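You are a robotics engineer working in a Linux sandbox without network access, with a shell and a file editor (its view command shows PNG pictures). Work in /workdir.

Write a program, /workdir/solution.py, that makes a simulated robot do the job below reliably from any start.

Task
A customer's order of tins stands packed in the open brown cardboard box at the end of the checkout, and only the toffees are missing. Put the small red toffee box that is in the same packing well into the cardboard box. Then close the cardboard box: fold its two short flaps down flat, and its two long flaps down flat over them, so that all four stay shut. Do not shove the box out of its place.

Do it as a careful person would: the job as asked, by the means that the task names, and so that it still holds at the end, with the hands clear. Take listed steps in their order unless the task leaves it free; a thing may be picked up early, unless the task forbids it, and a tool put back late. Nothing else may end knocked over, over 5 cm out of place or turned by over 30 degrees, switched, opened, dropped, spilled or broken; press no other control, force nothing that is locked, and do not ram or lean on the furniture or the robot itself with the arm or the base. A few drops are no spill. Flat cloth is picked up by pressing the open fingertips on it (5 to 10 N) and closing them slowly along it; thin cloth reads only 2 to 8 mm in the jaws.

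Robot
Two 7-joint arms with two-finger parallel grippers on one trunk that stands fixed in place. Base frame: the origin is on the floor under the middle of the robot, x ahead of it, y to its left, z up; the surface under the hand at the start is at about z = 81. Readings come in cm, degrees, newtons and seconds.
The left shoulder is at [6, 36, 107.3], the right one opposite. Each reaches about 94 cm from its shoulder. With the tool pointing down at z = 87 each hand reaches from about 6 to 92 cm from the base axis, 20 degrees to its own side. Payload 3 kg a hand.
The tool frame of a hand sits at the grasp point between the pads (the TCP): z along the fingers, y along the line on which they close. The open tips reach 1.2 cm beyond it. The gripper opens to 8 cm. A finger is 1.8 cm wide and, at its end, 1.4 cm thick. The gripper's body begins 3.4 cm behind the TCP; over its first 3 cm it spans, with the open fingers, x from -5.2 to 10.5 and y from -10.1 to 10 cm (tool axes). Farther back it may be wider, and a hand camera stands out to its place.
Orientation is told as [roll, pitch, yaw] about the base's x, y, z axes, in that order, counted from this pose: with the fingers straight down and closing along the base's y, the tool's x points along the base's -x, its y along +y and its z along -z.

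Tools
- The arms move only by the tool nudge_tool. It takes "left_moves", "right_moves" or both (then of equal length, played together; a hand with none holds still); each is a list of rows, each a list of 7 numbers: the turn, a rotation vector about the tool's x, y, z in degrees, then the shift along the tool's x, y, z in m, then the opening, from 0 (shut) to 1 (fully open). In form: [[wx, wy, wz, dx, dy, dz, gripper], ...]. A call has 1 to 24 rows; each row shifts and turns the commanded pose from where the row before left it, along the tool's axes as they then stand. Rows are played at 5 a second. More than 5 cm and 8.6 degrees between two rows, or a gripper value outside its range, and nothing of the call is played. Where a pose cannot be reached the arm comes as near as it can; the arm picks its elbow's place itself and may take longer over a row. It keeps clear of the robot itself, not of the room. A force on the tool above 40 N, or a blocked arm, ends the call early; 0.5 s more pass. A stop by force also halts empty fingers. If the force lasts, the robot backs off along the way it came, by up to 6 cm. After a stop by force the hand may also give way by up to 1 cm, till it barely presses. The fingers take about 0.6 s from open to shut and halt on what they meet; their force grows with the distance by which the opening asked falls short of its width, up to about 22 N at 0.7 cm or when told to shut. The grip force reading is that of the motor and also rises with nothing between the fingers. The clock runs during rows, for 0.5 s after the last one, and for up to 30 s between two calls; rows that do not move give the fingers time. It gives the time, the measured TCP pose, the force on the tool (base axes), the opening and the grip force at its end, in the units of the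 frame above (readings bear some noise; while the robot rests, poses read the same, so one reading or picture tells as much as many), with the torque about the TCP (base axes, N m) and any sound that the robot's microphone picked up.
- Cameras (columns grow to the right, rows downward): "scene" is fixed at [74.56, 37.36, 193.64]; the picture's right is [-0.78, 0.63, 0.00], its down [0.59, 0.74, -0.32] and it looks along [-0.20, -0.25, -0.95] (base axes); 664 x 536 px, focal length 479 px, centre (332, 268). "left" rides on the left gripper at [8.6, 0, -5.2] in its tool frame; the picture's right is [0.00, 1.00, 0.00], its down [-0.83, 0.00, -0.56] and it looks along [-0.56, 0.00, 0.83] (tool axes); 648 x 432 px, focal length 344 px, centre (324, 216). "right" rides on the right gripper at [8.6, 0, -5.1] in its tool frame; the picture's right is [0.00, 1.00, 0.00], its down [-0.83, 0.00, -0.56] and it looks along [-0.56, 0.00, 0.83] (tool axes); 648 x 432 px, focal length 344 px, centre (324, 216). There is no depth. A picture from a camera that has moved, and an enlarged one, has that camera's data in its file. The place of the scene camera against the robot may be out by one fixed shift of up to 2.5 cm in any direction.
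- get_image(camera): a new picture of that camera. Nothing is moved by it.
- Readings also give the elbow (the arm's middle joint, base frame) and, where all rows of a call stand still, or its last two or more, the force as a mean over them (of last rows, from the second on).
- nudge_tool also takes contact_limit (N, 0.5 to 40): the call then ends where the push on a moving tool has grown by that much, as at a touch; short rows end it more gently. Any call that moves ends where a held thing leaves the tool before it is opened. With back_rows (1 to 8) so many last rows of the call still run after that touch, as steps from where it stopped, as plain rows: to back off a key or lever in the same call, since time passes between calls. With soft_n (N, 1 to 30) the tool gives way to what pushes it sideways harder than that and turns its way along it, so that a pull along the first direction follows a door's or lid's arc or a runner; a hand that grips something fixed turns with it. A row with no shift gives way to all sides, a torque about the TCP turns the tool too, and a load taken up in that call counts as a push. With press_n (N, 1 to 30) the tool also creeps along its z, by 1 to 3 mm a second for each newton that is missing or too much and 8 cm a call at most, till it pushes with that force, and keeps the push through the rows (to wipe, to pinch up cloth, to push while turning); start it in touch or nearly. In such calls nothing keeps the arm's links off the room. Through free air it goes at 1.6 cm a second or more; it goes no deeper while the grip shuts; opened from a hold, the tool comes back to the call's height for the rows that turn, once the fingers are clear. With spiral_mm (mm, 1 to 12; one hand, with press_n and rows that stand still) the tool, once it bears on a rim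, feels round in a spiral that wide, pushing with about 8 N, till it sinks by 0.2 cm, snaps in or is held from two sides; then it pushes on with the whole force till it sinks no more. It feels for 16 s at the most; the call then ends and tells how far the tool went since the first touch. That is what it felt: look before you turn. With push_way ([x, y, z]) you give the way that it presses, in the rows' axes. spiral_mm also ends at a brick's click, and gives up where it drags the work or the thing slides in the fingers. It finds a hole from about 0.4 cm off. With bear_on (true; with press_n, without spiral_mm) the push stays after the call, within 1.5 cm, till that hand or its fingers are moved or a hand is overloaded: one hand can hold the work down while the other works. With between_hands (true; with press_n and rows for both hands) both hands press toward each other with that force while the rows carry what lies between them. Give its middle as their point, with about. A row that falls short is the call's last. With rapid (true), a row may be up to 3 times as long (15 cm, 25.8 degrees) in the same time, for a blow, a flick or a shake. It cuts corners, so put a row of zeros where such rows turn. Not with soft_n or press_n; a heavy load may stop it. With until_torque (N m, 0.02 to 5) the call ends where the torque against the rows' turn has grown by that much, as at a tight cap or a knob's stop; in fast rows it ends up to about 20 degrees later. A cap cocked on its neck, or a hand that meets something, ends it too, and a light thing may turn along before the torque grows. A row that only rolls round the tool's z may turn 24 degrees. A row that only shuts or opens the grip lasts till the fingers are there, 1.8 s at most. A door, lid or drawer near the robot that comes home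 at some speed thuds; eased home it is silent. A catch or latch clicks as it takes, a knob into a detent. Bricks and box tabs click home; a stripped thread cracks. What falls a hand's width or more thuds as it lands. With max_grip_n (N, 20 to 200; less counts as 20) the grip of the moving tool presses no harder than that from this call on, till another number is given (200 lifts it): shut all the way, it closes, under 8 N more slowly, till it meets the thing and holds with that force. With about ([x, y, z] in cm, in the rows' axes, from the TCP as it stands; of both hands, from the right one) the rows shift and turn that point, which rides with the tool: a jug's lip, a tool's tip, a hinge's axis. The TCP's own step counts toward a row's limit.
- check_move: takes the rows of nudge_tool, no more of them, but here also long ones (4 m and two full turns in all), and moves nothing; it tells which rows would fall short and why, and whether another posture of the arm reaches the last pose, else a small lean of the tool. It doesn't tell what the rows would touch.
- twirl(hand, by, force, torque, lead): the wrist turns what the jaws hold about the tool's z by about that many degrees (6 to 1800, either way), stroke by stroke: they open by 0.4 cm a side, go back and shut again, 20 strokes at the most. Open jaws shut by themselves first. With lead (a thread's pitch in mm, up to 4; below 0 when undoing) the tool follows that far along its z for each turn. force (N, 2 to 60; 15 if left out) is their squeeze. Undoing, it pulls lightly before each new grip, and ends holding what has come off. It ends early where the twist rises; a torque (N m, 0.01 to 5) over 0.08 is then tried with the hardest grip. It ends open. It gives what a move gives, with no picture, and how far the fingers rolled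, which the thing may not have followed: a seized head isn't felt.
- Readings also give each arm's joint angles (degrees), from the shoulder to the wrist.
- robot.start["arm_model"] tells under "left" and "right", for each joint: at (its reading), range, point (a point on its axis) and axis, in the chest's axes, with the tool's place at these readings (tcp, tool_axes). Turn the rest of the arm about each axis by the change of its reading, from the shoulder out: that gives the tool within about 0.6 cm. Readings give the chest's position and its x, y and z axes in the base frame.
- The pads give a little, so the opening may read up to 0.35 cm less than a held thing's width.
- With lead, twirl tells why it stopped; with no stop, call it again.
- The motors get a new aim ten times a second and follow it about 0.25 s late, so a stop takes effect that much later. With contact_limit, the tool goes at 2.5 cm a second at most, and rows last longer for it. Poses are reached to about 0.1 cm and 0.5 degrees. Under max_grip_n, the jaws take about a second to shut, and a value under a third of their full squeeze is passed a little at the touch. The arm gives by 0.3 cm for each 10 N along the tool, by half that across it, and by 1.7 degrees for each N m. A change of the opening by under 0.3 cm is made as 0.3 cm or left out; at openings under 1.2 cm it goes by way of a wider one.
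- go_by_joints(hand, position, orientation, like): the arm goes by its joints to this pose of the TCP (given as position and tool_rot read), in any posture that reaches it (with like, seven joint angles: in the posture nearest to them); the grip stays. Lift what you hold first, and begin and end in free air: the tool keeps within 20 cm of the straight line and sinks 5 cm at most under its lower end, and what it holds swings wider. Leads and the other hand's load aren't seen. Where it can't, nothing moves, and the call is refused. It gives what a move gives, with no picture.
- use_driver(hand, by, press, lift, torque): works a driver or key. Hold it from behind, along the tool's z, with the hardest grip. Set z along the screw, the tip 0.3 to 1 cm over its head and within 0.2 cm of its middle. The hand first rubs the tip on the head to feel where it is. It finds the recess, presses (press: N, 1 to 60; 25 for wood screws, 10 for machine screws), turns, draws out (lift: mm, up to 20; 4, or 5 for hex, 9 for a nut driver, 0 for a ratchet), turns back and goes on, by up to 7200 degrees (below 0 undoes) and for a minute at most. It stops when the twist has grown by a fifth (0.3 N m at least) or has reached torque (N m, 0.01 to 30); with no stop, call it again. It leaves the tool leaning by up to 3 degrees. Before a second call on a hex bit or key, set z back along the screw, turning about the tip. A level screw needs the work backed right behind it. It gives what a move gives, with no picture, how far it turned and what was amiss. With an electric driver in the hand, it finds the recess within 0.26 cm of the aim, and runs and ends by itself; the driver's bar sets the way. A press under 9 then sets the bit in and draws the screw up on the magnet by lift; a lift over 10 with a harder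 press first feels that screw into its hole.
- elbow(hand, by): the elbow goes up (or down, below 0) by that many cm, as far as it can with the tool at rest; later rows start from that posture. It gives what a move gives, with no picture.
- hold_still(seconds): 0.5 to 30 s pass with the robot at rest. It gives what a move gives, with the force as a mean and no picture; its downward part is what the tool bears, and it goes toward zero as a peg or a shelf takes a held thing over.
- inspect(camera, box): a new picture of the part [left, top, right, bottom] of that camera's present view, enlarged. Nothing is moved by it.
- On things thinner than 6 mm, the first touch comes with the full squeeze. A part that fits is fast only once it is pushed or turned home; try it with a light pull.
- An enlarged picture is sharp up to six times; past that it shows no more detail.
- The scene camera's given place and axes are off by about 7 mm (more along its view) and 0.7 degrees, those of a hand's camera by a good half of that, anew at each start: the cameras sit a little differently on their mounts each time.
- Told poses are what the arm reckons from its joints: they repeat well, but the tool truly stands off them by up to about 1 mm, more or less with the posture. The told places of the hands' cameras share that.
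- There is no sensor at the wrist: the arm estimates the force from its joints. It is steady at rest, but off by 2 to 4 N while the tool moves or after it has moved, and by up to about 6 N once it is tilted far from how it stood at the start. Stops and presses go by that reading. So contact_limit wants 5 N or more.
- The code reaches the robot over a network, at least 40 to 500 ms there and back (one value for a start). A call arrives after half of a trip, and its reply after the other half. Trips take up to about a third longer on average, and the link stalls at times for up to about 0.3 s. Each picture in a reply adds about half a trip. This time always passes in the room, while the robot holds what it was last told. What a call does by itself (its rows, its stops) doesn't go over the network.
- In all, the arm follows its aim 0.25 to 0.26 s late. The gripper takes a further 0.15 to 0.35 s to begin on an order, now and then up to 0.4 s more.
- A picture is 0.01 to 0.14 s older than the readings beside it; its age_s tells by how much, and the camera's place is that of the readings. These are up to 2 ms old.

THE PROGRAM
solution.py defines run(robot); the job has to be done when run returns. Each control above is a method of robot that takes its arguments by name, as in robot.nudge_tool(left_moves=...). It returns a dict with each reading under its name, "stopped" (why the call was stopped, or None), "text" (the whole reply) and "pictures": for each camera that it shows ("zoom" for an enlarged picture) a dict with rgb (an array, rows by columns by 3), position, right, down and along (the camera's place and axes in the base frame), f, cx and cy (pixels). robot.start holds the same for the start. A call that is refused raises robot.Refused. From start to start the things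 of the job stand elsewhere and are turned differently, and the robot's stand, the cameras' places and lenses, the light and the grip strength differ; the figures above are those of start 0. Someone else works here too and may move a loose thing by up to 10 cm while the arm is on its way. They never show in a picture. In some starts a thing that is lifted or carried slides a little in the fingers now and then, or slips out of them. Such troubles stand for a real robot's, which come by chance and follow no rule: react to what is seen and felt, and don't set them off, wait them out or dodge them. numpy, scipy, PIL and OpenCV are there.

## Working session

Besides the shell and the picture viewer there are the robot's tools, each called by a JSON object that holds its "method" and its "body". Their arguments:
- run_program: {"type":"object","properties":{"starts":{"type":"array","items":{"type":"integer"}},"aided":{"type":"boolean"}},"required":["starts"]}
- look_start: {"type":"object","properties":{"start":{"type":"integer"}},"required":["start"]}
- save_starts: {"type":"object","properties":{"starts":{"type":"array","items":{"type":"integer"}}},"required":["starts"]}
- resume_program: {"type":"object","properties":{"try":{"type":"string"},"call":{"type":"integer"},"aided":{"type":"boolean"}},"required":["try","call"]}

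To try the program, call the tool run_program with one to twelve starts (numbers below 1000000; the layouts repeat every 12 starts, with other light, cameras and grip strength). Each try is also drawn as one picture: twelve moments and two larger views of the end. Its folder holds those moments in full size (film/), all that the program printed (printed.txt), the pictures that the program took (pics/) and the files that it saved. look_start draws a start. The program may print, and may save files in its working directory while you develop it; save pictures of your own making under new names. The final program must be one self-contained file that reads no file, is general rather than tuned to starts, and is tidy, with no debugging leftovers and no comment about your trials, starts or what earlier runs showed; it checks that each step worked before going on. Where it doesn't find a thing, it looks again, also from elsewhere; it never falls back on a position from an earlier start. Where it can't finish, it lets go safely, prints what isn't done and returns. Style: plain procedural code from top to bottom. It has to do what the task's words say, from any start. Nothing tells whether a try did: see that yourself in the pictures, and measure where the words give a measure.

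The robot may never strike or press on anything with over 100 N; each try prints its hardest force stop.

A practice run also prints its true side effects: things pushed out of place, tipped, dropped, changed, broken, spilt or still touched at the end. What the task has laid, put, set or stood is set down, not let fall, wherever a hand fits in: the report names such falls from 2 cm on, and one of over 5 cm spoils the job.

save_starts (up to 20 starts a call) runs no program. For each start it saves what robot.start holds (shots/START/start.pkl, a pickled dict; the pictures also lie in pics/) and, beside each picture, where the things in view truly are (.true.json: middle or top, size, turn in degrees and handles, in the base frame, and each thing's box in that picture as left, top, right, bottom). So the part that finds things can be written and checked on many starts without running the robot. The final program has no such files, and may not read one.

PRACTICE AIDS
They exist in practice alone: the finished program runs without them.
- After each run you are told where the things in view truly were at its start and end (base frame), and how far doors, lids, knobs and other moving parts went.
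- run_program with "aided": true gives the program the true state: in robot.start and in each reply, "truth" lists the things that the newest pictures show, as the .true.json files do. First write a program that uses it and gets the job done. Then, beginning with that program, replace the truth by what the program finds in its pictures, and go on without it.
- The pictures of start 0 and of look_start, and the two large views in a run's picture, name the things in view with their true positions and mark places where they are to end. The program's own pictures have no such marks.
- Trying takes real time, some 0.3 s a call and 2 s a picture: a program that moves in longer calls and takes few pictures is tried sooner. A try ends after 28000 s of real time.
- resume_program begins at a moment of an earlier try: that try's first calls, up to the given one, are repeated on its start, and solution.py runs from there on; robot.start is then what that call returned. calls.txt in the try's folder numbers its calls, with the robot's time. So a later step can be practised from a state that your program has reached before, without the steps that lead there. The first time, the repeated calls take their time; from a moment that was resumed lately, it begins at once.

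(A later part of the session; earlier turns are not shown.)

View /workdir/dev/m_right0.png

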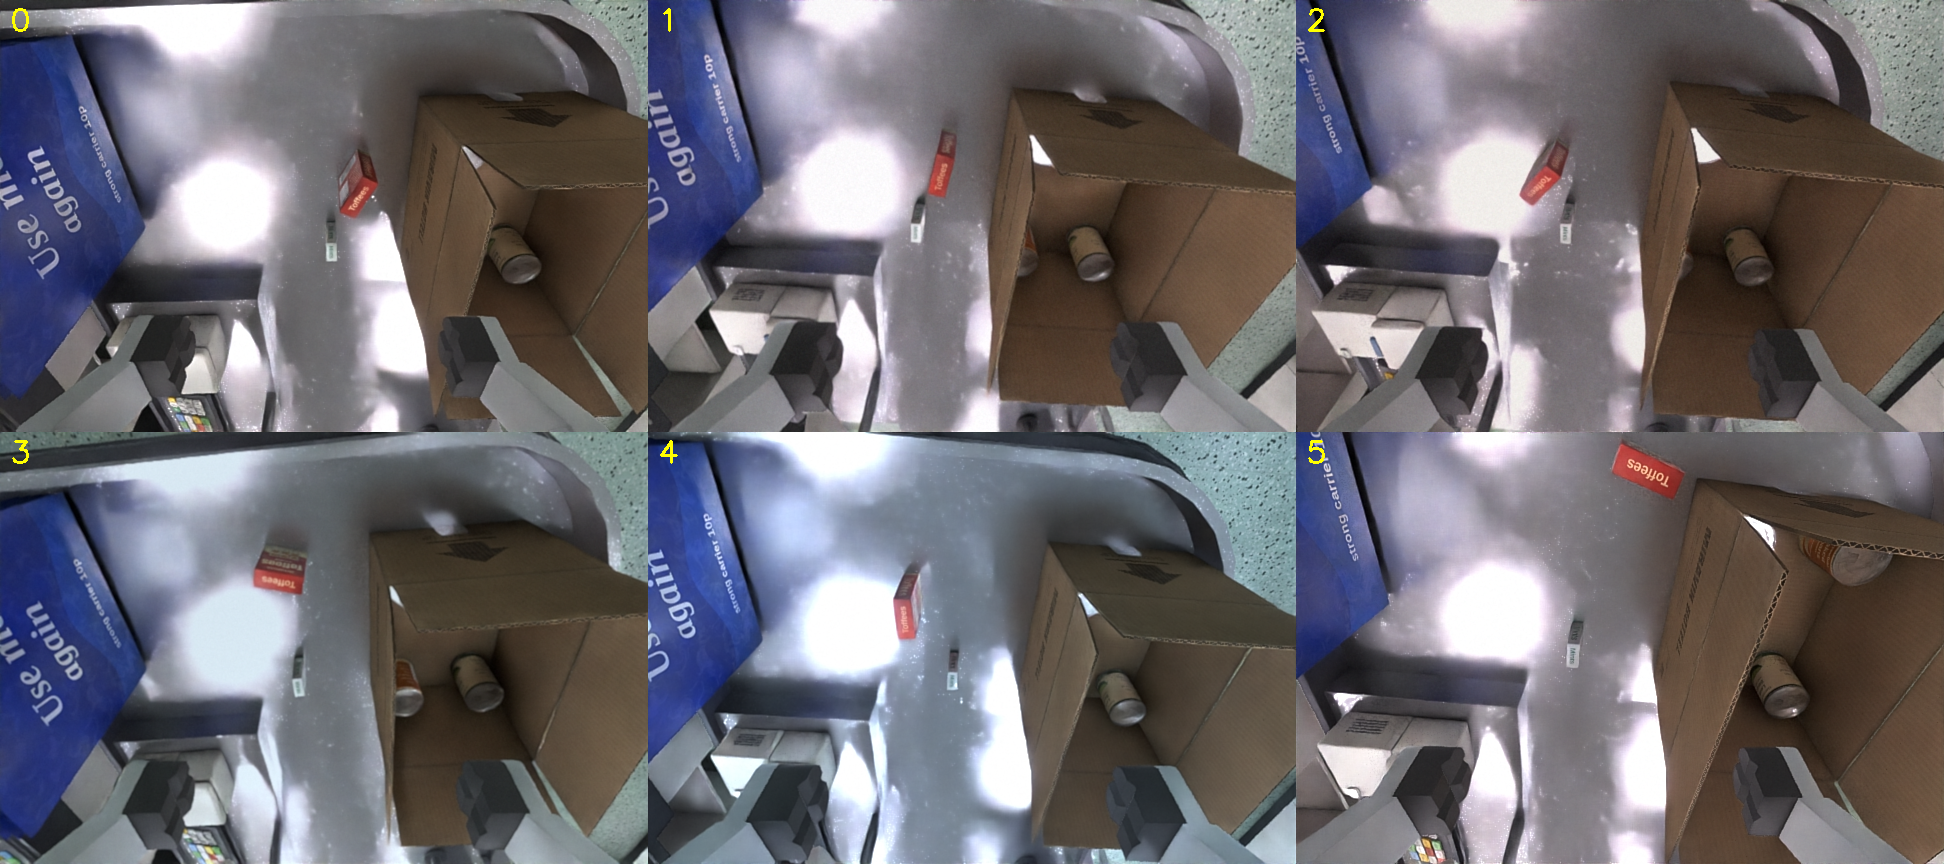

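View /workdir/dev/m_left1.png

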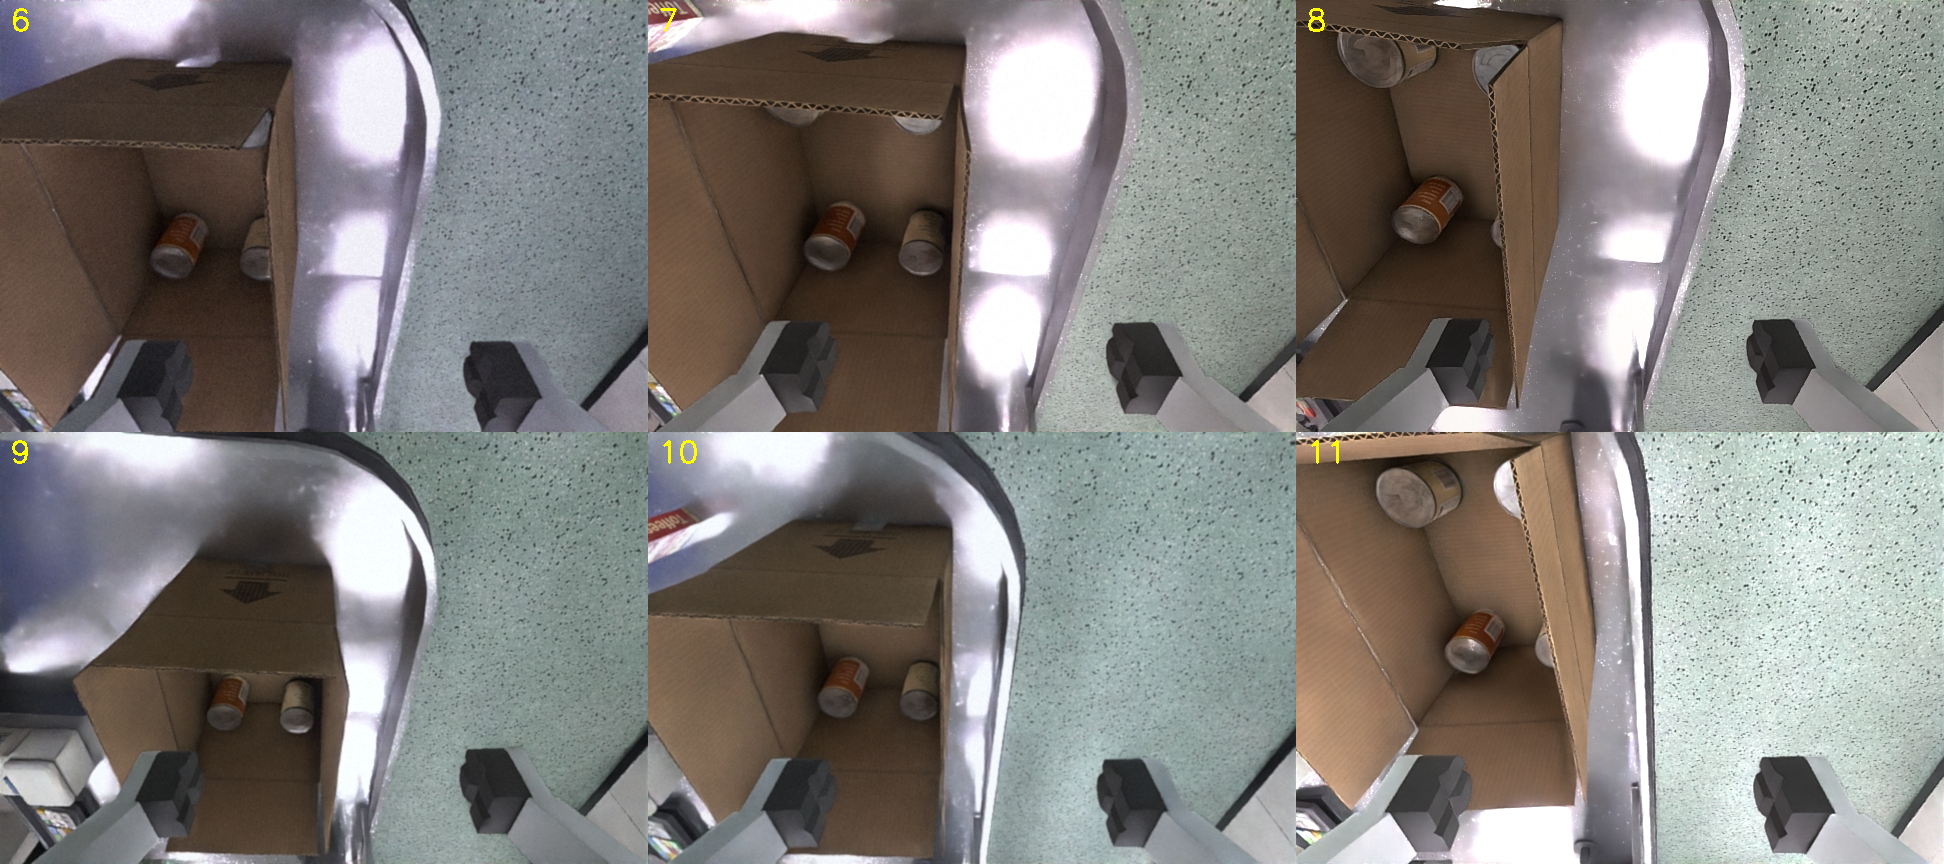

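```bash
cd /workdir; cat > dev/lib0.py <<'E'
import time
import numpy as np
from scipy.spatial.transform import Rotation as Rot
np.set_printoptions(precision=2, suppress=True, linewidth=160)
DOWN = np.diag([-1., 1., -1.])
def rot_of(rpy): return Rot.from_euler('xyz', rpy, degrees=True).as_matrix() @ DOWN
def rpy_of(R): return Rot.from_matrix(R @ DOWN).as_euler('xyz', degrees=True)
S = {}
def pose(h): return np.array(S['r'][h + '_position']), rot_of(S['r'][h + '_tool_rot'])
def truth(r=None):
    r = r or S['r']
    t = r.get('truth')
    if t is None: return {}
    if isinstance(t, dict): t = t.get('things', t)
    return {x['name']: x for x in t}
def flaps():
    return {n.split()[-2]: x['now'] for n, x in truth().items() if 'now' in x}
def rows_of(p, R, way, g, step=4.0, turn=8.0):
    rows = []
    for q, Q in way:
        q = np.array(q, float)
        w = Rot.from_matrix(R.T @ Q).as_rotvec(degrees=True)
        n = int(max(1, np.ceil(np.linalg.norm(q - p) / step), np.ceil(np.linalg.norm(w) / turn)))
        d = (q - p) / n
        dR = Rot.from_rotvec(w / n, degrees=True).as_matrix()
        for i in range(n):
            rows.append([*map(float, w / n), *map(float, R.T @ d / 100), float(g)])
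            R = R @ dR
        p = q
    return rows
def go(robot, h, way, g, step=4.0, turn=8.0, tag='', **kw):
    p, R = pose(h)
    rows = rows_of(p, R, way, g, step, turn)
    for i in range(0, len(rows), 24):
        S['r'] = r = robot.nudge_tool(**{h + '_moves': rows[i:i + 24]}, **kw)
        if r['stopped']: break
    p, R = pose(h)
    b = truth().get('cardboard box', {})
    print(tag, 't', r['t'], h, p, 'err', p - way[-1][0], rpy_of(R), 'F', r[h + '_wrist_force'], 'w', r[h + '_width'], flaps(), b.get('centre'), b.get('yaw'), 'STOP ' + str(r['stopped']) if r['stopped'] else '')
    return r
E
cat dev/lib0.py > solution.py; cat >> solution.py <<'E'
def run(robot):
    S['r'] = robot.start
    print(type(robot.start['truth']), robot.start['truth'])
    T = truth()
    f = T['sixth cardboard box left flap']
    piv = np.array(f['pivot']); yaw = T['cardboard box']['yaw']
    u = np.array([np.cos(np.radians(yaw)), np.sin(np.radians(yaw)), 0]); z = np.array([0, 0, 1.])
    R = rot_of([0, 0, yaw])
    def at(a, r=11.0, off=1.1):
        a = np.radians(a)
        along = np.sin(a) * u + np.cos(a) * z
        out = -np.cos(a) * u + np.sin(a) * z
        return piv + r * along + off * out + 1.2 * z * np.sin(a) * 0.3 + 0.0 * z
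    r = go(robot, 'left', [(at(-25) + 12 * z, R), (at(-25), R)], 0, tag='pre')
    print(r['text']); print(r.keys(), r['pictures'].keys())
    for a0, a1 in [(-25, 0), (0, 30), (30, 60)]:
        go(robot, 'left', [(at(a), R) for a in np.linspace(a0, a1, 5)[1:]], 0, tag=f'a{a1}')
    go(robot, 'left', [(at(a), R) for a in np.linspace(60, -10, 8)[1:]], 0, tag='back')
    go(robot, 'left', [(at(a), R) for a in np.linspace(-10, 80, 10)[1:]], 0, tag='80')
    go(robot, 'left', [(at(90), R)], 0, tag='90')
    go(robot, 'left', [(at(90) + 14 * z, R)], 0, tag='up')
    S['r'] = robot.hold_still(seconds=5); S['r'] = robot.get_image(camera='scene'); print(flaps())
    go(robot, 'left', [(at(a), R) for a in np.linspace(30, 90, 7)], 0, tag='90')
    for a in [95, 100, 105, 110]:
        r = go(robot, 'left', [(at(a), R)], 0, tag=str(a), contact_limit=10)
        if r['stopped']: break
    go(robot, 'left', [(at(90) + 14 * z, R)], 0, tag='up')
    S['r'] = robot.hold_still(seconds=5); S['r'] = robot.get_image(camera='scene'); print(flaps())
E
```

```text
(no output)
```

{"method": "run_program", "body": {"starts": [0], "aided": true}}

```text
start 0: the program crashed; ended at 20 s after 10 calls; force stops 0; side effects: none; picture: runs/002_start0/film.png
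truly, at the start (base frame, cm): toffee box middle [62.0, 2.0, 87.0], turned 153.0 degrees; cardboard box middle [66.1, 27.3, 92.3], turned 2.0 degrees; sixth cardboard box right flap middle [85.4, 28.0, 110.6], turned to 5.0 degrees (shut -90.0, open 60.0); sixth cardboard box left flap middle [46.6, 26.6, 110.5], turned to 7.0 degrees (shut -90.0, open 60.0); sixth cardboard box front flap middle [66.7, 12.9, 111.0], turned to 6.0 degrees (shut -90.0, open 60.0); sixth cardboard box back flap middle [65.6, 41.5, 111.0], turned to 4.0 degrees (shut -90.0, open 60.0)
truly, at the end (base frame, cm): toffee box middle [62.0, 2.0, 87.0], turned 153.0 degrees; cardboard box middle [66.1, 27.3, 92.3], turned 2.0 degrees; sixth cardboard box right flap middle [85.4, 28.0, 110.6], turned to 5.0 degrees (shut -90.0, open 60.0); sixth cardboard box left flap middle [54.3, 26.9, 103.7], turned to -90.0 degrees (shut -90.0, open 60.0); sixth cardboard box front flap middle [66.7, 12.9, 111.0], turned to 6.0 degrees (shut -90.0, open 60.0); sixth cardboard box back flap middle [65.6, 41.5, 111.0], turned to 4.0 degrees (shut -90.0, open 60.0); bean tin middle [52.8, 34.8, 87.1], turned 2.0 degrees; bean tin middle [79.4, 19.8, 87.1], turned 2.0 degrees; soup tin middle [78.8, 35.8, 87.1], turned 2.0 degrees
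truly, parts that move: sixth cardboard box right flap turns from -90 (shut) to 60 (open) degrees: 5 at the start, 5 to 5 on the way, 5 at the end; sixth cardboard box left flap turns from -90 (shut) to 60 (open) degrees: 7 at the start, -90 to 7 on the way, -90 at the end; sixth cardboard box front flap turns from -90 (shut) to 60 (open) degrees: 6 at the start, 6 to 6 on the way, 6 at the end; sixth cardboard box back flap turns from -90 (shut) to 60 (open) degrees: 4 at the start, 4 to 4 on the way, 4 at the end
't', 'left_position', 'left_tool_rot', 'left_wrist_force', 'left_moment', 'left_width', 'left_grip_force', 'left_joint angles', 'left_elbow', 'right_position', 'right_tool_rot', 'right_wrist_force', 'right_moment', 'right_width', 'right_grip_force', 'right_joint angles', 'right_elbow', "left joints allow a turn about the tool's z of", 'chest position', 'chest axes', 'truth', 'pictures']) dict_keys([])
a0 t 4.1 left [ 46.32  26.62 114.65] err [ 0.02  0.06 -0.05] [ 0.1 -0.1  1.9] F [-0.2, -2.2, -0.4] w 0.0 {'right': 5.0, 'left': -0.7, 'front': 6.0, 'back': 4.0} [66.1, 27.3, 92.3] 2.0 
a30 t 5.5 left [ 51.88  26.77 113.96] err [-0.06  0.01  0.  ] [-0.3  0.2  2.4] F [-0.9, 0.1, 0.8] w 0.0 {'right': 5.0, 'left': -32.3, 'front': 6.0, 'back': 4.0} [66.1, 27.3, 92.3] 2.0 
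a60 t 7.0 left [ 56.44  26.97 110.45] err [ 0.07  0.06 -0.01] [ 0.1 -0.2  1.8] F [-0.2, -1.1, 0.3] w 0.0 {'right': 5.0, 'left': -62.3, 'front': 6.0, 'back': 4.0} [66.1, 27.3, 92.3] 2.0 
back t 9.0 left [ 44.35  26.45 114.27] err [-0.06 -0.05 -0.01] [-0.1  0.2  1.9] F [-0.1, -0.7, -0.1] w 0.0 {'right': 5.0, 'left': -62.3, 'front': 6.0, 'back': 4.0} [66.1, 27.3, 92.3] 2.0 
80 t 11.5 left [ 58.12  27.02 107.11] err [0.08 0.05 0.06] [ 0.1 -0.2  1.9] F [-1.7, -0.7, -0.6] w 0.0 {'right': 5.0, 'left': -81.1, 'front': 6.0, 'back': 4.0} [66.1, 27.3, 92.3] 2.0 
90 t 12.3 left [ 58.38  26.92 105.22] err [-0.01 -0.06  0.06] [-0.3  0.1  2.4] F [-0.4, -0.5, -0.8] w 0.0 {'right': 5.0, 'left': -90.0, 'front': 6.0, 'back': 4.0} [66.1, 27.3, 92.3] 2.0 
up t 13.7 left [ 58.37  26.98 119.12] err [-0.02 -0.   -0.04] [0.4 0.2 1.9] F [-0.7, -1.1, -0.7] w 0.0 {'right': 5.0, 'left': -90.0, 'front': 6.0, 'back': 4.0} [66.1, 27.3, 92.3] 2.0 
{'right': 5.0, 'left': -90.0, 'front': 6.0, 'back': 4.0}
Traceback (most recent call last):
  File "solution.py", line 63, in run
    go(robot, 'left', [(at(a), R) for a in np.linspace(30, 90, 7)], 0, tag='90')
    ~~^^^^^^^^^^^^^^^^^^^^^^^^^^^^^^^^^^^^^^^^^^^^^^^^^^^^^^^^^^^^^^^^^^^^^^^^^^
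  File "solution.py", line 32, in go
    p, R = pose(h)
           ~~~~^^^
  File "solution.py", line 9, in pose
    def pose(h): return np.array(S['r'][h + '_position']), rot_of(S['r'][h + '_tool_rot'])
                                 ~~~~~~^^^^^^^^^^^^^^^^^
KeyError: 'left_position'
```

```bash
cd /workdir; ls -R runs/002_start0; head -c 5000 runs/002_start0/printed.txt | tail -c 3000; cat runs/002_start0/calls.txt | cut -c1-200
```

```text
runs/002_start0:
calls.txt
film
film.png
pics
printed.txt
solution.py

runs/002_start0/film:
00_0s.png
01_0s.png
02_6s.png
03_6s.png
04_11s.png
05_11s.png
06_19s.png
07_19s.png
08_20s.png
09_20s.png
10_20s.png
11_20s.png

runs/002_start0/pics:
000_left.json
000_left.png
000_right.json
000_right.png
000_scene.json
000_scene.png
013_scene.json
013_scene.png
5.59, 33.4, 137.7]
right_position: [40.83, -4.22, 137.73]
right_tool_rot: [0.0, 0.0, 0.1]
right_wrist_force: [-0.4, 0.6, -1.2]
right_moment: [-0.22, 0.06, -0.04]
right_width: 7.99
right_grip_force: 0.1
right_joint angles: [35.8, -7.9, 5.7, 81.6, 0.8, 106.3, 41.7]
right_elbow: [8.6, -33.1, 139.68]
left joints allow a turn about the tool's z of: [280.0, -160.0]
chest position: [-0.01, 0.0, 107.31]
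chest axes: [[1.0, 0.0, 0.0001], [0.0, 1.0, 0.0], [-0.0001, 0.0, 1.0]]
dict_keys(['stopped', 'text', 't', 'left_position', 'left_tool_rot', 'left_wrist_force', 'left_moment', 'left_width', 'left_grip_force', 'left_joint angles', 'left_elbow', 'right_position', 'right_tool_rot', 'right_wrist_force', 'right_moment', 'right_width', 'right_grip_force', 'right_joint angles', 'right_elbow', "left joints allow a turn about the tool's z of", 'chest position', 'chest axes', 'truth', 'pictures']) dict_keys([])
a0 t 4.1 left [ 46.32  26.62 114.65] err [ 0.02  0.06 -0.05] [ 0.1 -0.1  1.9] F [-0.2, -2.2, -0.4] w 0.0 {'right': 5.0, 'left': -0.7, 'front': 6.0, 'back': 4.0} [66.1, 27.3, 92.3] 2.0 
a30 t 5.5 left [ 51.88  26.77 113.96] err [-0.06  0.01  0.  ] [-0.3  0.2  2.4] F [-0.9, 0.1, 0.8] w 0.0 {'right': 5.0, 'left': -32.3, 'front': 6.0, 'back': 4.0} [66.1, 27.3, 92.3] 2.0 
a60 t 7.0 left [ 56.44  26.97 110.45] err [ 0.07  0.06 -0.01] [ 0.1 -0.2  1.8] F [-0.2, -1.1, 0.3] w 0.0 {'right': 5.0, 'left': -62.3, 'front': 6.0, 'back': 4.0} [66.1, 27.3, 92.3] 2.0 
back t 9.0 left [ 44.35  26.45 114.27] err [-0.06 -0.05 -0.01] [-0.1  0.2  1.9] F [-0.1, -0.7, -0.1] w 0.0 {'right': 5.0, 'left': -62.3, 'front': 6.0, 'back': 4.0} [66.1, 27.3, 92.3] 2.0 
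80 t 11.5 left [ 58.12  27.02 107.11] err [0.08 0.05 0.06] [ 0.1 -0.2  1.9] F [-1.7, -0.7, -0.6] w 0.0 {'right': 5.0, 'left': -81.1, 'front': 6.0, 'back': 4.0} [66.1, 27.3, 92.3] 2.0 
90 t 12.3 left [ 58.38  26.92 105.22] err [-0.01 -0.06  0.06] [-0.3  0.1  2.4] F [-0.4, -0.5, -0.8] w 0.0 {'right': 5.0, 'left': -90.0, 'front': 6.0, 'back': 4.0} [66.1, 27.3, 92.3] 2.0 
up t 13.7 left [ 58.37  26.98 119.12] err [-0.02 -0.   -0.04] [0.4 0.2 1.9] F [-0.7, -1.1, -0.7] w 0.0 {'right': 5.0, 'left': -90.0, 'front': 6.0, 'back': 4.0} [66.1, 27.3, 92.3] 2.0 
{'right': 5.0, 'left': -90.0, 'front': 6.0, 'back': 4.0}
Traceback (most recent call last):
  File "solution.py", line 63, in run
    go(robot, 'left', [(at(a), R) for a in np.linspace(30, 90, 7)], 0, tag='90')
    ~~^^^^^^^^^^^^^^^^^^^^^^^^^^^^^^^^^^^^^^^^^^^^^^^^^^^^^^^^^^^^^^^^^^^^^^^^^^
  File "solution.py", line 32, in go
    p, R = pose(h)
           ~~~~^^^
  File "solution.py", line 9, in pose
    def pose(h): return np.array(S['r'][h + '_position']), rot_of(S['r'][h + '_tool_rot'])
                                 ~~~~~~^^^^^^^^^^^^^^^^^
KeyError: 'left_position'
1 2.7 s nudge_tool
2 4.1 s nudge_tool
3 5.5 s nudge_tool
4 7.0 s nudge_tool
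5 9.0 s nudge_tool
6 11.5 s nudge_tool
7 12.3 s nudge_tool
8 13.7 s nudge_tool
9 19.4 s hold_still
10 19.5 s get_image
```

View /workdir/runs/002_start0/film.png

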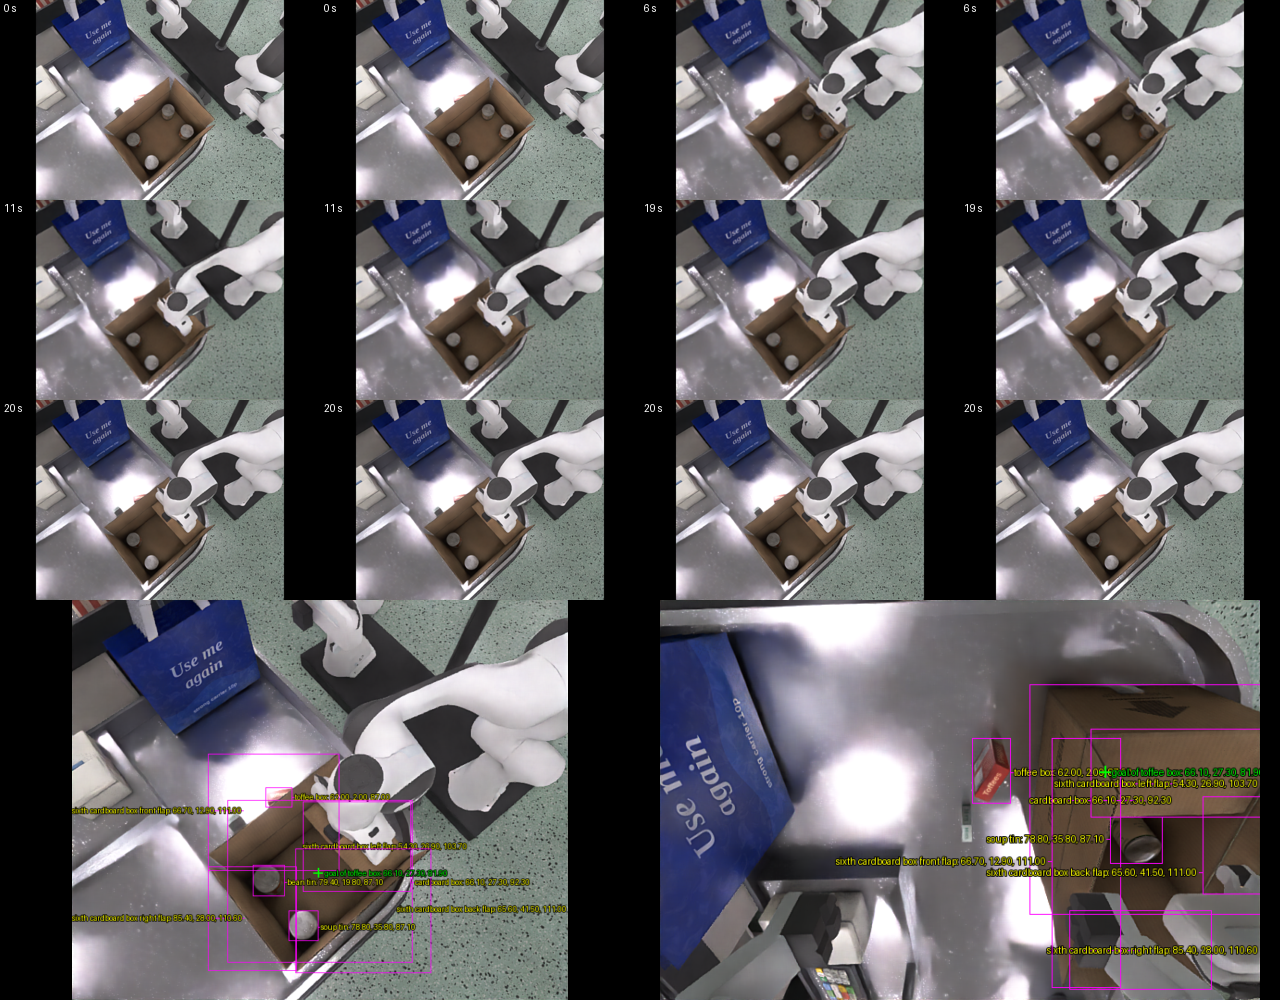

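```bash
cd /workdir; sed -i "s/S\['r'\] = robot.get_image(camera='scene')/robot.get_image(camera='scene')/" solution.py
cat dev/lib0.py > solution.py; cat >> solution.py <<'E'
def frame(zt, xt):
    zt = np.array(zt, float); zt /= np.linalg.norm(zt)
    xt = np.array(xt, float); xt -= zt * (xt @ zt); xt /= np.linalg.norm(xt)
    return np.column_stack([xt, np.cross(zt, xt), zt])
def run(robot):
    S['r'] = robot.start
    T = truth()
    # right camera looks along +y at the left hand
    a = np.radians(34)
    go(robot, 'left', [([50, 38, 135], rot_of([0, 0, 0]))], 0, tag='L')
    go(robot, 'right', [([45, -8, 138], frame([0, np.cos(a), -np.sin(a)], [0, -np.sin(a), -np.cos(a)]))], 1, tag='R')
    print(S['r']['text'])
    r = robot.get_image(camera='right'); print(r.keys(), r['text'])
    robot.inspect(camera='right', box=[220, 80, 430, 280])
    go(robot, 'left', [([50, 38, 135], rot_of([0, 0, 90]))], 0.5, tag='L')
    print(S['r']['text'])
    robot.get_image(camera='right')
    r = robot.inspect(camera='right', box=[220, 80, 430, 280]); print(r['text'], {k: v if k != 'rgb' else v.shape for k, v in r['pictures']['zoom'].items()})
    robot.get_image(camera='scene')
    f = T['sixth cardboard box left flap']
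    piv = np.array(f['pivot']); yaw = T['cardboard box']['yaw']
    u = np.array([np.cos(np.radians(yaw)), np.sin(np.radians(yaw)), 0]); z = np.array([0, 0, 1.])
    R = rot_of([0, 0, yaw])
    def at(a, r=11.0, off=1.1):
        a = np.radians(a)
        along = np.sin(a) * u + np.cos(a) * z
        out = -np.cos(a) * u + np.sin(a) * z
        return piv + r * along + off * out + 1.2 * z * np.sin(a) * 0.3 + 0.0 * z
    go(robot, 'right', [([40, -20, 138], rot_of([0, 0, 0]))], 1, tag='R')
    r = go(robot, 'left', [(at(-25) + 12 * z, R), (at(-25), R)], 0, tag='pre')
    go(robot, 'left', [(at(a), R) for a in np.linspace(-25, 85, 12)], 0, tag='85')
    for a in [88, 90, 92, 95, 100, 105, 110]:
        r = go(robot, 'left', [(at(a), R)], 0, tag=str(a), contact_limit=10)
        if r['stopped']: print(r['text']); break
    go(robot, 'left', [(at(90) + 14 * z, R)], 0, tag='up')
    S['r'] = robot.hold_still(seconds=5); print(flaps())
    print(robot.check_move(left_moves=[[0, 0, 0, -0.1, 0, 0, 0], [0, 0, 0, -0.3, 0, 0, 0]]))
E
```

```text
(no output)
```

{"method": "run_program", "body": {"starts": [0], "aided": true}}

```text
start 0: the program ran to its end; ended at 30 s after 18 calls; force stops 0; side effects: none; picture: runs/003_start0/film.png
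truly, at the start (base frame, cm): toffee box middle [62.0, 2.0, 87.0], turned 153.0 degrees; cardboard box middle [66.1, 27.3, 92.3], turned 2.0 degrees; sixth cardboard box right flap middle [85.4, 28.0, 110.6], turned to 5.0 degrees (shut -90.0, open 60.0); sixth cardboard box left flap middle [46.6, 26.6, 110.5], turned to 7.0 degrees (shut -90.0, open 60.0); sixth cardboard box front flap middle [66.7, 12.9, 111.0], turned to 6.0 degrees (shut -90.0, open 60.0); sixth cardboard box back flap middle [65.6, 41.5, 111.0], turned to 4.0 degrees (shut -90.0, open 60.0)
truly, at the end (base frame, cm): toffee box middle [62.0, 2.0, 87.0], turned 153.0 degrees; cardboard box middle [66.1, 27.3, 92.3], turned 2.0 degrees; sixth cardboard box right flap middle [85.4, 28.0, 110.6], turned to 5.0 degrees (shut -90.0, open 60.0); sixth cardboard box left flap middle [54.3, 26.9, 103.7], turned to -90.0 degrees (shut -90.0, open 60.0); sixth cardboard box front flap middle [66.7, 12.9, 111.0], turned to 6.0 degrees (shut -90.0, open 60.0); sixth cardboard box back flap middle [65.6, 41.5, 111.0], turned to 4.0 degrees (shut -90.0, open 60.0); bean tin middle [52.8, 34.8, 87.1], turned 2.0 degrees; bean tin middle [79.4, 19.8, 87.1], turned 2.0 degrees; soup tin middle [78.8, 35.8, 87.1], turned 2.0 degrees
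truly, parts that move: sixth cardboard box right flap turns from -90 (shut) to 60 (open) degrees: 5 at the start, 5 to 5 on the way, 5 at the end; sixth cardboard box left flap turns from -90 (shut) to 60 (open) degrees: 7 at the start, -90 to 7 on the way, -90 at the end; sixth cardboard box front flap turns from -90 (shut) to 60 (open) degrees: 6 at the start, 6 to 6 on the way, 6 at the end; sixth cardboard box back flap turns from -90 (shut) to 60 (open) degrees: 4 at the start, 4 to 4 on the way, 4 at the end
est axes: [[1.0, 0.0, 0.0], [0.0, 1.0, 0.0], [0.0, 0.0, 1.0]]
stopped in row 1 (left hand): the force on the tool changed by as much as was asked; the commanded pose now lies on the row's line, as far along as the tool got
up t 24.0 left [ 58.42  26.96 119.11] err [ 0.03 -0.02 -0.05] [0.1 0.1 1.9] F [0.7, -0.5, 1.1] w 0.0 {'right': 5.0, 'left': -90.0, 'front': 6.0, 'back': 4.0} [66.1, 27.3, 92.3] 2.0 
{'right': 5.0, 'left': -90.0, 'front': 6.0, 'back': 4.0}
{'stopped': None, 'text': 'left hand would fall short: row 2 (row 2: the arm is stretched; short by 19.8 cm and 0.0 degrees; no clear posture reaches the last pose from here)', 'left hand would fall short': 'row 2 (row 2: the arm is stretched; short by 19.8 cm and 0.0 degrees; no clear posture reaches the last pose from here)', 'truth': [{'name': 'toffee box', 'centre': [62.0, 2.0, 87.0], 'size': [8.0, 3.2, 12.0], 'yaw': 153.0, 'tilt': 0, 'foot_top_z': [81.0, 93.0]}, {'name': 'cardboard box', 'centre': [66.1, 27.3, 92.3], 'size': [37.8, 27.8, 22.7], 'yaw': 2.0, 'tilt': 0, 'foot_top_z': [81.0, 103.7]}, {'name': 'sixth cardboard box right flap', 'centre': [85.4, 28.0, 110.6], 'handles': [[86.0, 28.0, 116.8]], 'moves': 'turns', 'axis': [-0.04, 1.0, 0.0], 'pivot': [84.8, 28.0, 103.7], 'now': 5.0, 'shut_open': [-90.0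, 60.0]}, {'name': 'sixth cardboard box left flap', 'centre': [54.3, 26.9, 103.7], 'handles': [[60.5, 27.1, 103.7]], 'moves': 'turns', 'axis': [0.04, -1.0, 0.0], 'pivot': [47.4, 26.6, 103.7], 'now': -90.0, 'shut_open': [-90.0, 60.0]}, {'name': 'sixth cardboard box front flap', 'centre': [66.7, 12.9, 111.0], 'handles': [[66.7, 12.3, 117.1]], 'moves': 'turns', 'axis': [1.0, 0.04, 0.0], 'pivot': [66.6, 13.6, 104.2], 'now': 6.0, 'shut_open': [-90.0, 60.0]}, {'name': 'sixth cardboard box back flap', 'centre': [65.6, 41.5, 111.0], 'handles': [[65.6, 41.9, 117.2]], 'moves': 'turns', 'axis': [-1.0, -0.04, 0.0], 'pivot': [65.6, 41.0, 104.2], 'now': 4.0, 'shut_open': [-90.0, 60.0]}, {'name': 'soup tin', 'centre': [53.4, 18.8, 87.1], 'size': [7.4, 7.4, 11.0], 'yaw': 2.0, 'tilt': 0, 'foot_top_z': [81.6, 92.6]}, {'name': 'bean tin', 'centre': [52.8, 34.8, 87.1], 'size': [7.4, 7.4, 11.0], 'yaw': 2.0, 'tilt': 0, 'foot_top_z': [81.6, 92.6]}, {'name': 'bean tin', 'centre': [79.4, 19.8, 87.1], 'size': [7.4, 7.4, 11.0], 'yaw': 2.0, 'tilt': 0, 'foot_top_z': [81.6, 92.6]}, {'name': 'soup tin', 'centre': [78.8, 35.8, 87.1], 'size': [7.4, 7.4, 11.0], 'yaw': 2.0, 'tilt': 0, 'foot_top_z': [81.6, 92.6]}], 'pictures': {}}
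```

```bash
cd /workdir; cat runs/003_start0/printed.txt | cut -c1-400 | grep -v '^chest\|moment\|grip_force' | head -90; ls runs/003_start0/pics; cd runs/003_start0/pics; python3 -c "
import cv2,glob,numpy as np
fs=[f for f in sorted(glob.glob('*.png')) if not f.startswith('000')]
print(fs)
ims=[cv2.imread(f) for f in fs]
print([i.shape for i in ims])
ims=[cv2.resize(i,(int(i.shape[1]*560/i.shape[0]),560)) for i in ims]
cv2.imwrite('/workdir/dev/a.png',np.hstack([ims[1],ims[3],ims[4]]))
"
```

```text
L t 1.4 left [ 49.93  37.98 135.1 ] err [-0.07 -0.02  0.1 ] [0.1 0.  0.1] F [0.4, -0.9, 0.0] w 0.0 {'right': 5.0, 'left': 7.0, 'front': 6.0, 'back': 4.0} [66.1, 27.3, 92.3] 2.0 
R t 4.8 right [ 45.01  -8.08 138.02] err [ 0.01 -0.08  0.02] [ -0.1 -56.   89.9] F [-1.1, 2.5, -3.6] w 7.99 {'right': 5.0, 'left': 7.0, 'front': 6.0, 'back': 4.0} [66.1, 27.3, 92.3] 2.0 
t: 4.8
left_position: [50.0, 37.94, 135.05]
left_tool_rot: [0.0, 0.0, 0.0]
left_wrist_force: [0.5, -1.0, -0.1]
left_width: 0.0
left_joint angles: [-6.6, -16.0, 3.2, 94.4, 0.9, 101.5, -3.3]
left_elbow: [5.29, 35.5, 139.92]
right_position: [45.01, -8.08, 138.02]
right_tool_rot: [-0.1, -56.0, 89.9]
right_wrist_force: [-1.1, 2.5, -3.6]
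right_width: 7.99
right_joint angles: [59.8, -31.7, -28.7, 117.1, 35.4, 62.7, -67.7]
right_elbow: [4.19, -47.01, 138.01]
right joints allow a turn about the tool's z of: [190.0, -200.0]
dict_keys(['stopped', 'text', 'taken', 'truth', 'pictures']) taken
L t 8.4 left [ 50.    37.99 135.01] err [ 0.   -0.01  0.01] [ 0.1 -0.2 90.1] F [-0.1, -1.7, -0.3] w 3.99 {'right': 5.0, 'left': 7.0, 'front': 6.0, 'back': 4.0} [66.1, 27.3, 92.3] 2.0 
t: 8.4
left_position: [50.0, 37.99, 135.01]
left_tool_rot: [0.1, -0.2, 90.1]
left_wrist_force: [-0.1, -1.7, -0.3]
left_width: 3.99
left_joint angles: [-16.9, -16.2, 11.3, 94.3, 3.0, 101.7, 84.6]
left_elbow: [5.5, 34.1, 139.89]
right_position: [44.99, -8.06, 138.01]
right_tool_rot: [0.0, -55.9, 89.7]
right_wrist_force: [-1.5, 2.4, -3.3]
right_width: 7.99
right_joint angles: [59.8, -31.7, -28.6, 117.1, 35.4, 62.7, -67.6]
right_elbow: [4.19, -47.01, 138.01]
left joints allow a turn about the tool's z of: [300.0, -40.0]
2.16 times; it has an f, cx and cy of its own {'position': array([ 44.98, -16.95, 133.84]), 'right': array([-1.,  0., -0.]), 'down': array([-0., -0.,  1.]), 'along': array([0., 1., 0.]), 'f': 743.8, 'cx': 321.8, 'cy': 293.8, 'age_s': 0.033, 'rgb': (432, 648, 3)}
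R t 12.3 right [ 40.07 -20.06 138.04] err [ 0.07 -0.06  0.04] [0.  0.  0.2] F [-0.3, 1.8, -0.7] w 7.99 {'right': 5.0, 'left': 7.0, 'front': 6.0, 'back': 4.0} [66.1, 27.3, 92.3] 2.0 
pre t 15.7 left [ 41.8   26.3  113.12] err [ 0.04 -0.1   0.07] [-0.1 -0.2  2. ] F [-0.3, 0.1, 0.6] w 0.0 {'right': 5.0, 'left': 7.0, 'front': 6.0, 'back': 4.0} [66.1, 27.3, 92.3] 2.0 
85 t 18.8 left [ 58.28  27.02 106.04] err [ 0.02  0.04 -0.07] [-0.1  0.1  2.1] F [-1.6, -1.7, 0.6] w 0.0 {'right': 5.0, 'left': -85.8, 'front': 6.0, 'back': 4.0} [66.1, 27.3, 92.3] 2.0 
88 t 19.6 left [ 58.35  26.93 105.6 ] err [ 0.   -0.05  0.06] [-0.1  0.1  2.1] F [-1.4, -2.0, 1.2] w 0.0 {'right': 5.0, 'left': -88.2, 'front': 6.0, 'back': 4.0} [66.1, 27.3, 92.3] 2.0 
90 t 20.5 left [ 58.43  27.06 105.19] err [0.04 0.08 0.03] [-0.1  0.1  2.1] F [-1.9, -2.4, 2.2] w 0.0 {'right': 5.0, 'left': -90.0, 'front': 6.0, 'back': 4.0} [66.1, 27.3, 92.3] 2.0 
92 t 21.3 left [ 58.42  27.05 105.18] err [-0.    0.06  0.4 ] [ 0.3 -0.5  2.1] F [-0.9, -0.7, 9.2] w 0.0 {'right': 5.0, 'left': -90.0, 'front': 6.0, 'back': 4.0} [66.1, 27.3, 92.3] 2.0 
95 t 22.5 left [ 58.42  27.04 105.19] err [-0.03  0.05  0.99] [ 0.2 -0.3  1.9] F [-0.9, -2.0, 2.2] w 0.0 {'right': 5.0, 'left': -90.0, 'front': 6.0, 'back': 4.0} [66.1, 27.3, 92.3] 2.0 STOP stopped in row 1 (left hand): the force on the tool changed by as much as was asked; the commanded pose now lies on the row's line, as far along as the tool got
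t: 22.5
left_position: [58.42, 27.04, 105.19]
left_tool_rot: [0.2, -0.3, 1.9]
left_wrist_force: [-0.9, -2.0, 2.2]
left_width: 0.0
left_joint angles: [2.1, -1.7, 7.6, 123.5, 0.0, 57.9, 11.6]
left_elbow: [13.2, 34.61, 139.11]
right_position: [40.08, -20.01, 138.02]
right_tool_rot: [0.0, 0.0, 0.4]
right_wrist_force: [0.7, 1.1, -1.4]
right_width: 7.99
right_joint angles: [24.1, -24.1, 0.6, 96.9, 0.3, 107.2, 24.4]
right_elbow: [1.01, -38.1, 139.5]
left joints allow a turn about the tool's z of: [220.0, -100.0]
stopped in row 1 (left hand): the force on the tool changed by as much as was asked; the commanded pose now lies on the row's line, as far along as the tool got
up t 24.0 left [ 58.42  26.96 119.11] err [ 0.03 -0.02 -0.05] [0.1 0.1 1.9] F [0.7, -0.5, 1.1] w 0.0 {'right': 5.0, 'left': -90.0, 'front': 6.0, 'back': 4.0} [66.1, 27.3, 92.3] 2.0 
{'right': 5.0, 'left': -90.0, 'front': 6.0, 'back': 4.0}
{'stopped': None, 'text': 'left hand would fall short: row 2 (row 2: the arm is stretched; short by 19.8 cm and 0.0 degrees; no clear posture reaches the last pose from here)', 'left hand would fall short': 'row 2 (row 2: the arm is stretched; short by 19.8 cm and 0.0 degrees; no clear posture reaches the last pose from here)', 'truth': [{'name': 'toffee box', 'centre': [62.0, 2.0, 87.0], 'size': 
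000_left.json
000_left.png
000_right.json
000_right.png
000_scene.json
000_scene.png
003_right.json
003_right.png
005_zoom.json
005_zoom.png
007_right.json
007_right.png
008_zoom.json
008_zoom.png
009_scene.json
009_scene.png
['003_right.png', '005_zoom.png', '007_right.png', '008_zoom.png', '009_scene.png']
[(432, 648, 3), (432, 648, 3), (432, 648, 3), (432, 648, 3), (536, 664, 3)]
```

View /workdir/dev/a.png

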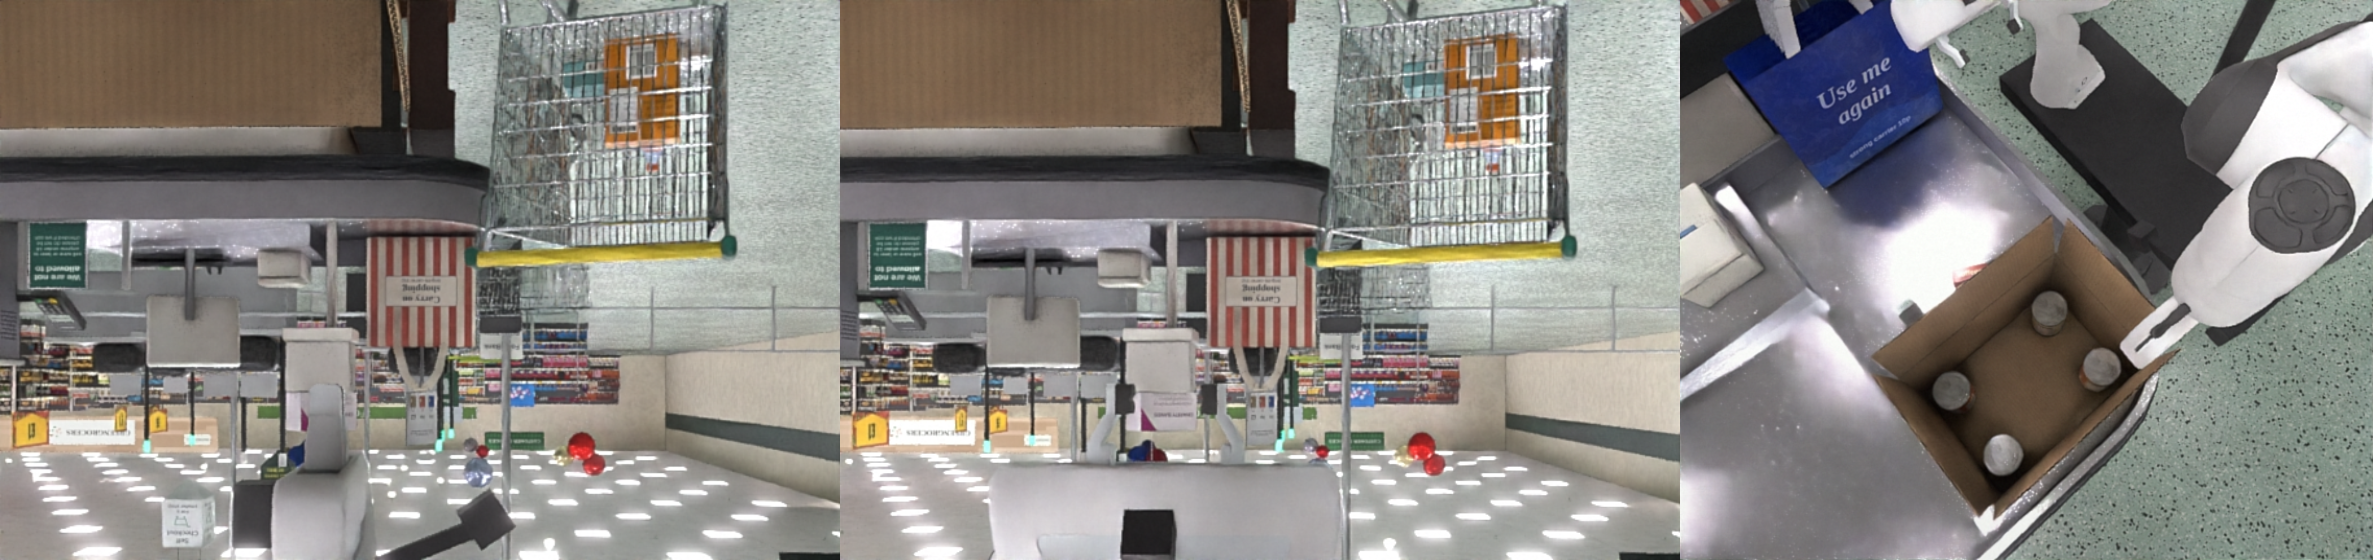

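```bash
cd /workdir; cat >> dev/lib0.py <<'E'
def frame(zt, xt):
    zt = np.array(zt, float); zt /= np.linalg.norm(zt)
    xt = np.array(xt, float); xt -= zt * (xt @ zt); xt /= np.linalg.norm(xt)
    return np.column_stack([xt, np.cross(zt, xt), zt])
E
cat dev/lib0.py > solution.py; cat >> solution.py <<'E'
import pickle
def run(robot):
    S['r'] = robot.start
    log = []
    def g(h, p, rpy, **kw):
        r0 = S['r']
        r = go(robot, h, [(p, rot_of(rpy))], 1, tag='', **kw)
        print('    ', r[h + '_joint angles'], r[h + '_elbow'])
        log.append((h, r0, r))
    g('left', [45, 30, 155], [0, -10, -60])
    r = robot.get_image(camera='left'); print([(t['name'], t['centre'], t.get('size'), t.get('yaw')) for t in r['truth']])
    g('left', [45, 30, 155], [0, -10, 0])
    robot.get_image(camera='left')
    g('left', [60, 30, 135], [0, 0, 0])
    g('left', [60, 10, 135], [0, 0, 0])
    g('left', [60, 10, 135], [0, 0, 60])
    g('left', [60, 30, 135], [0, 0, 60])
    g('left', [60, 30, 135], [0, 0, 0])
    g('left', [80, 30, 130], [0, -50, 0])
    robot.get_image(camera='scene')
    g('left', [60, 30, 135], [0, 0, 0])
    g('left', [60, 30, 135], [25, 0, 0])
    r0 = S['r']; S['r'] = r = robot.elbow(hand='left', by=-4); print(r['text'])
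    g('left', [60, 30, 135], [25, 0, 0])
    g('left', [60, 30, 125], [25, 0, 0])
    g('left', [45, 45, 135], [0, 0, 0])
    r0 = S['r']; t = time.time()
    S['r'] = r = robot.go_by_joints(hand='left', position=[55, 40, 135], orientation=[0, 0, 0], like=[-40, -15, 45, 90, 10, 100, 0]); print(r['text'])
    g('left', [55, 40, 130], [0, 0, 0])
    g('left', [55, 40, 122], [0, 0, 0])
    g('left', [55, 40, 135], [0, 0, 0])
    g('right', [45, -5, 145], [0, -10, -50])
    r = robot.get_image(camera='right'); print([(t['name'], t['centre'], t.get('size'), t.get('yaw')) for t in r['truth']])
    pickle.dump(log, open('log.pkl', 'wb'))
E
```

```text
(no output)
```

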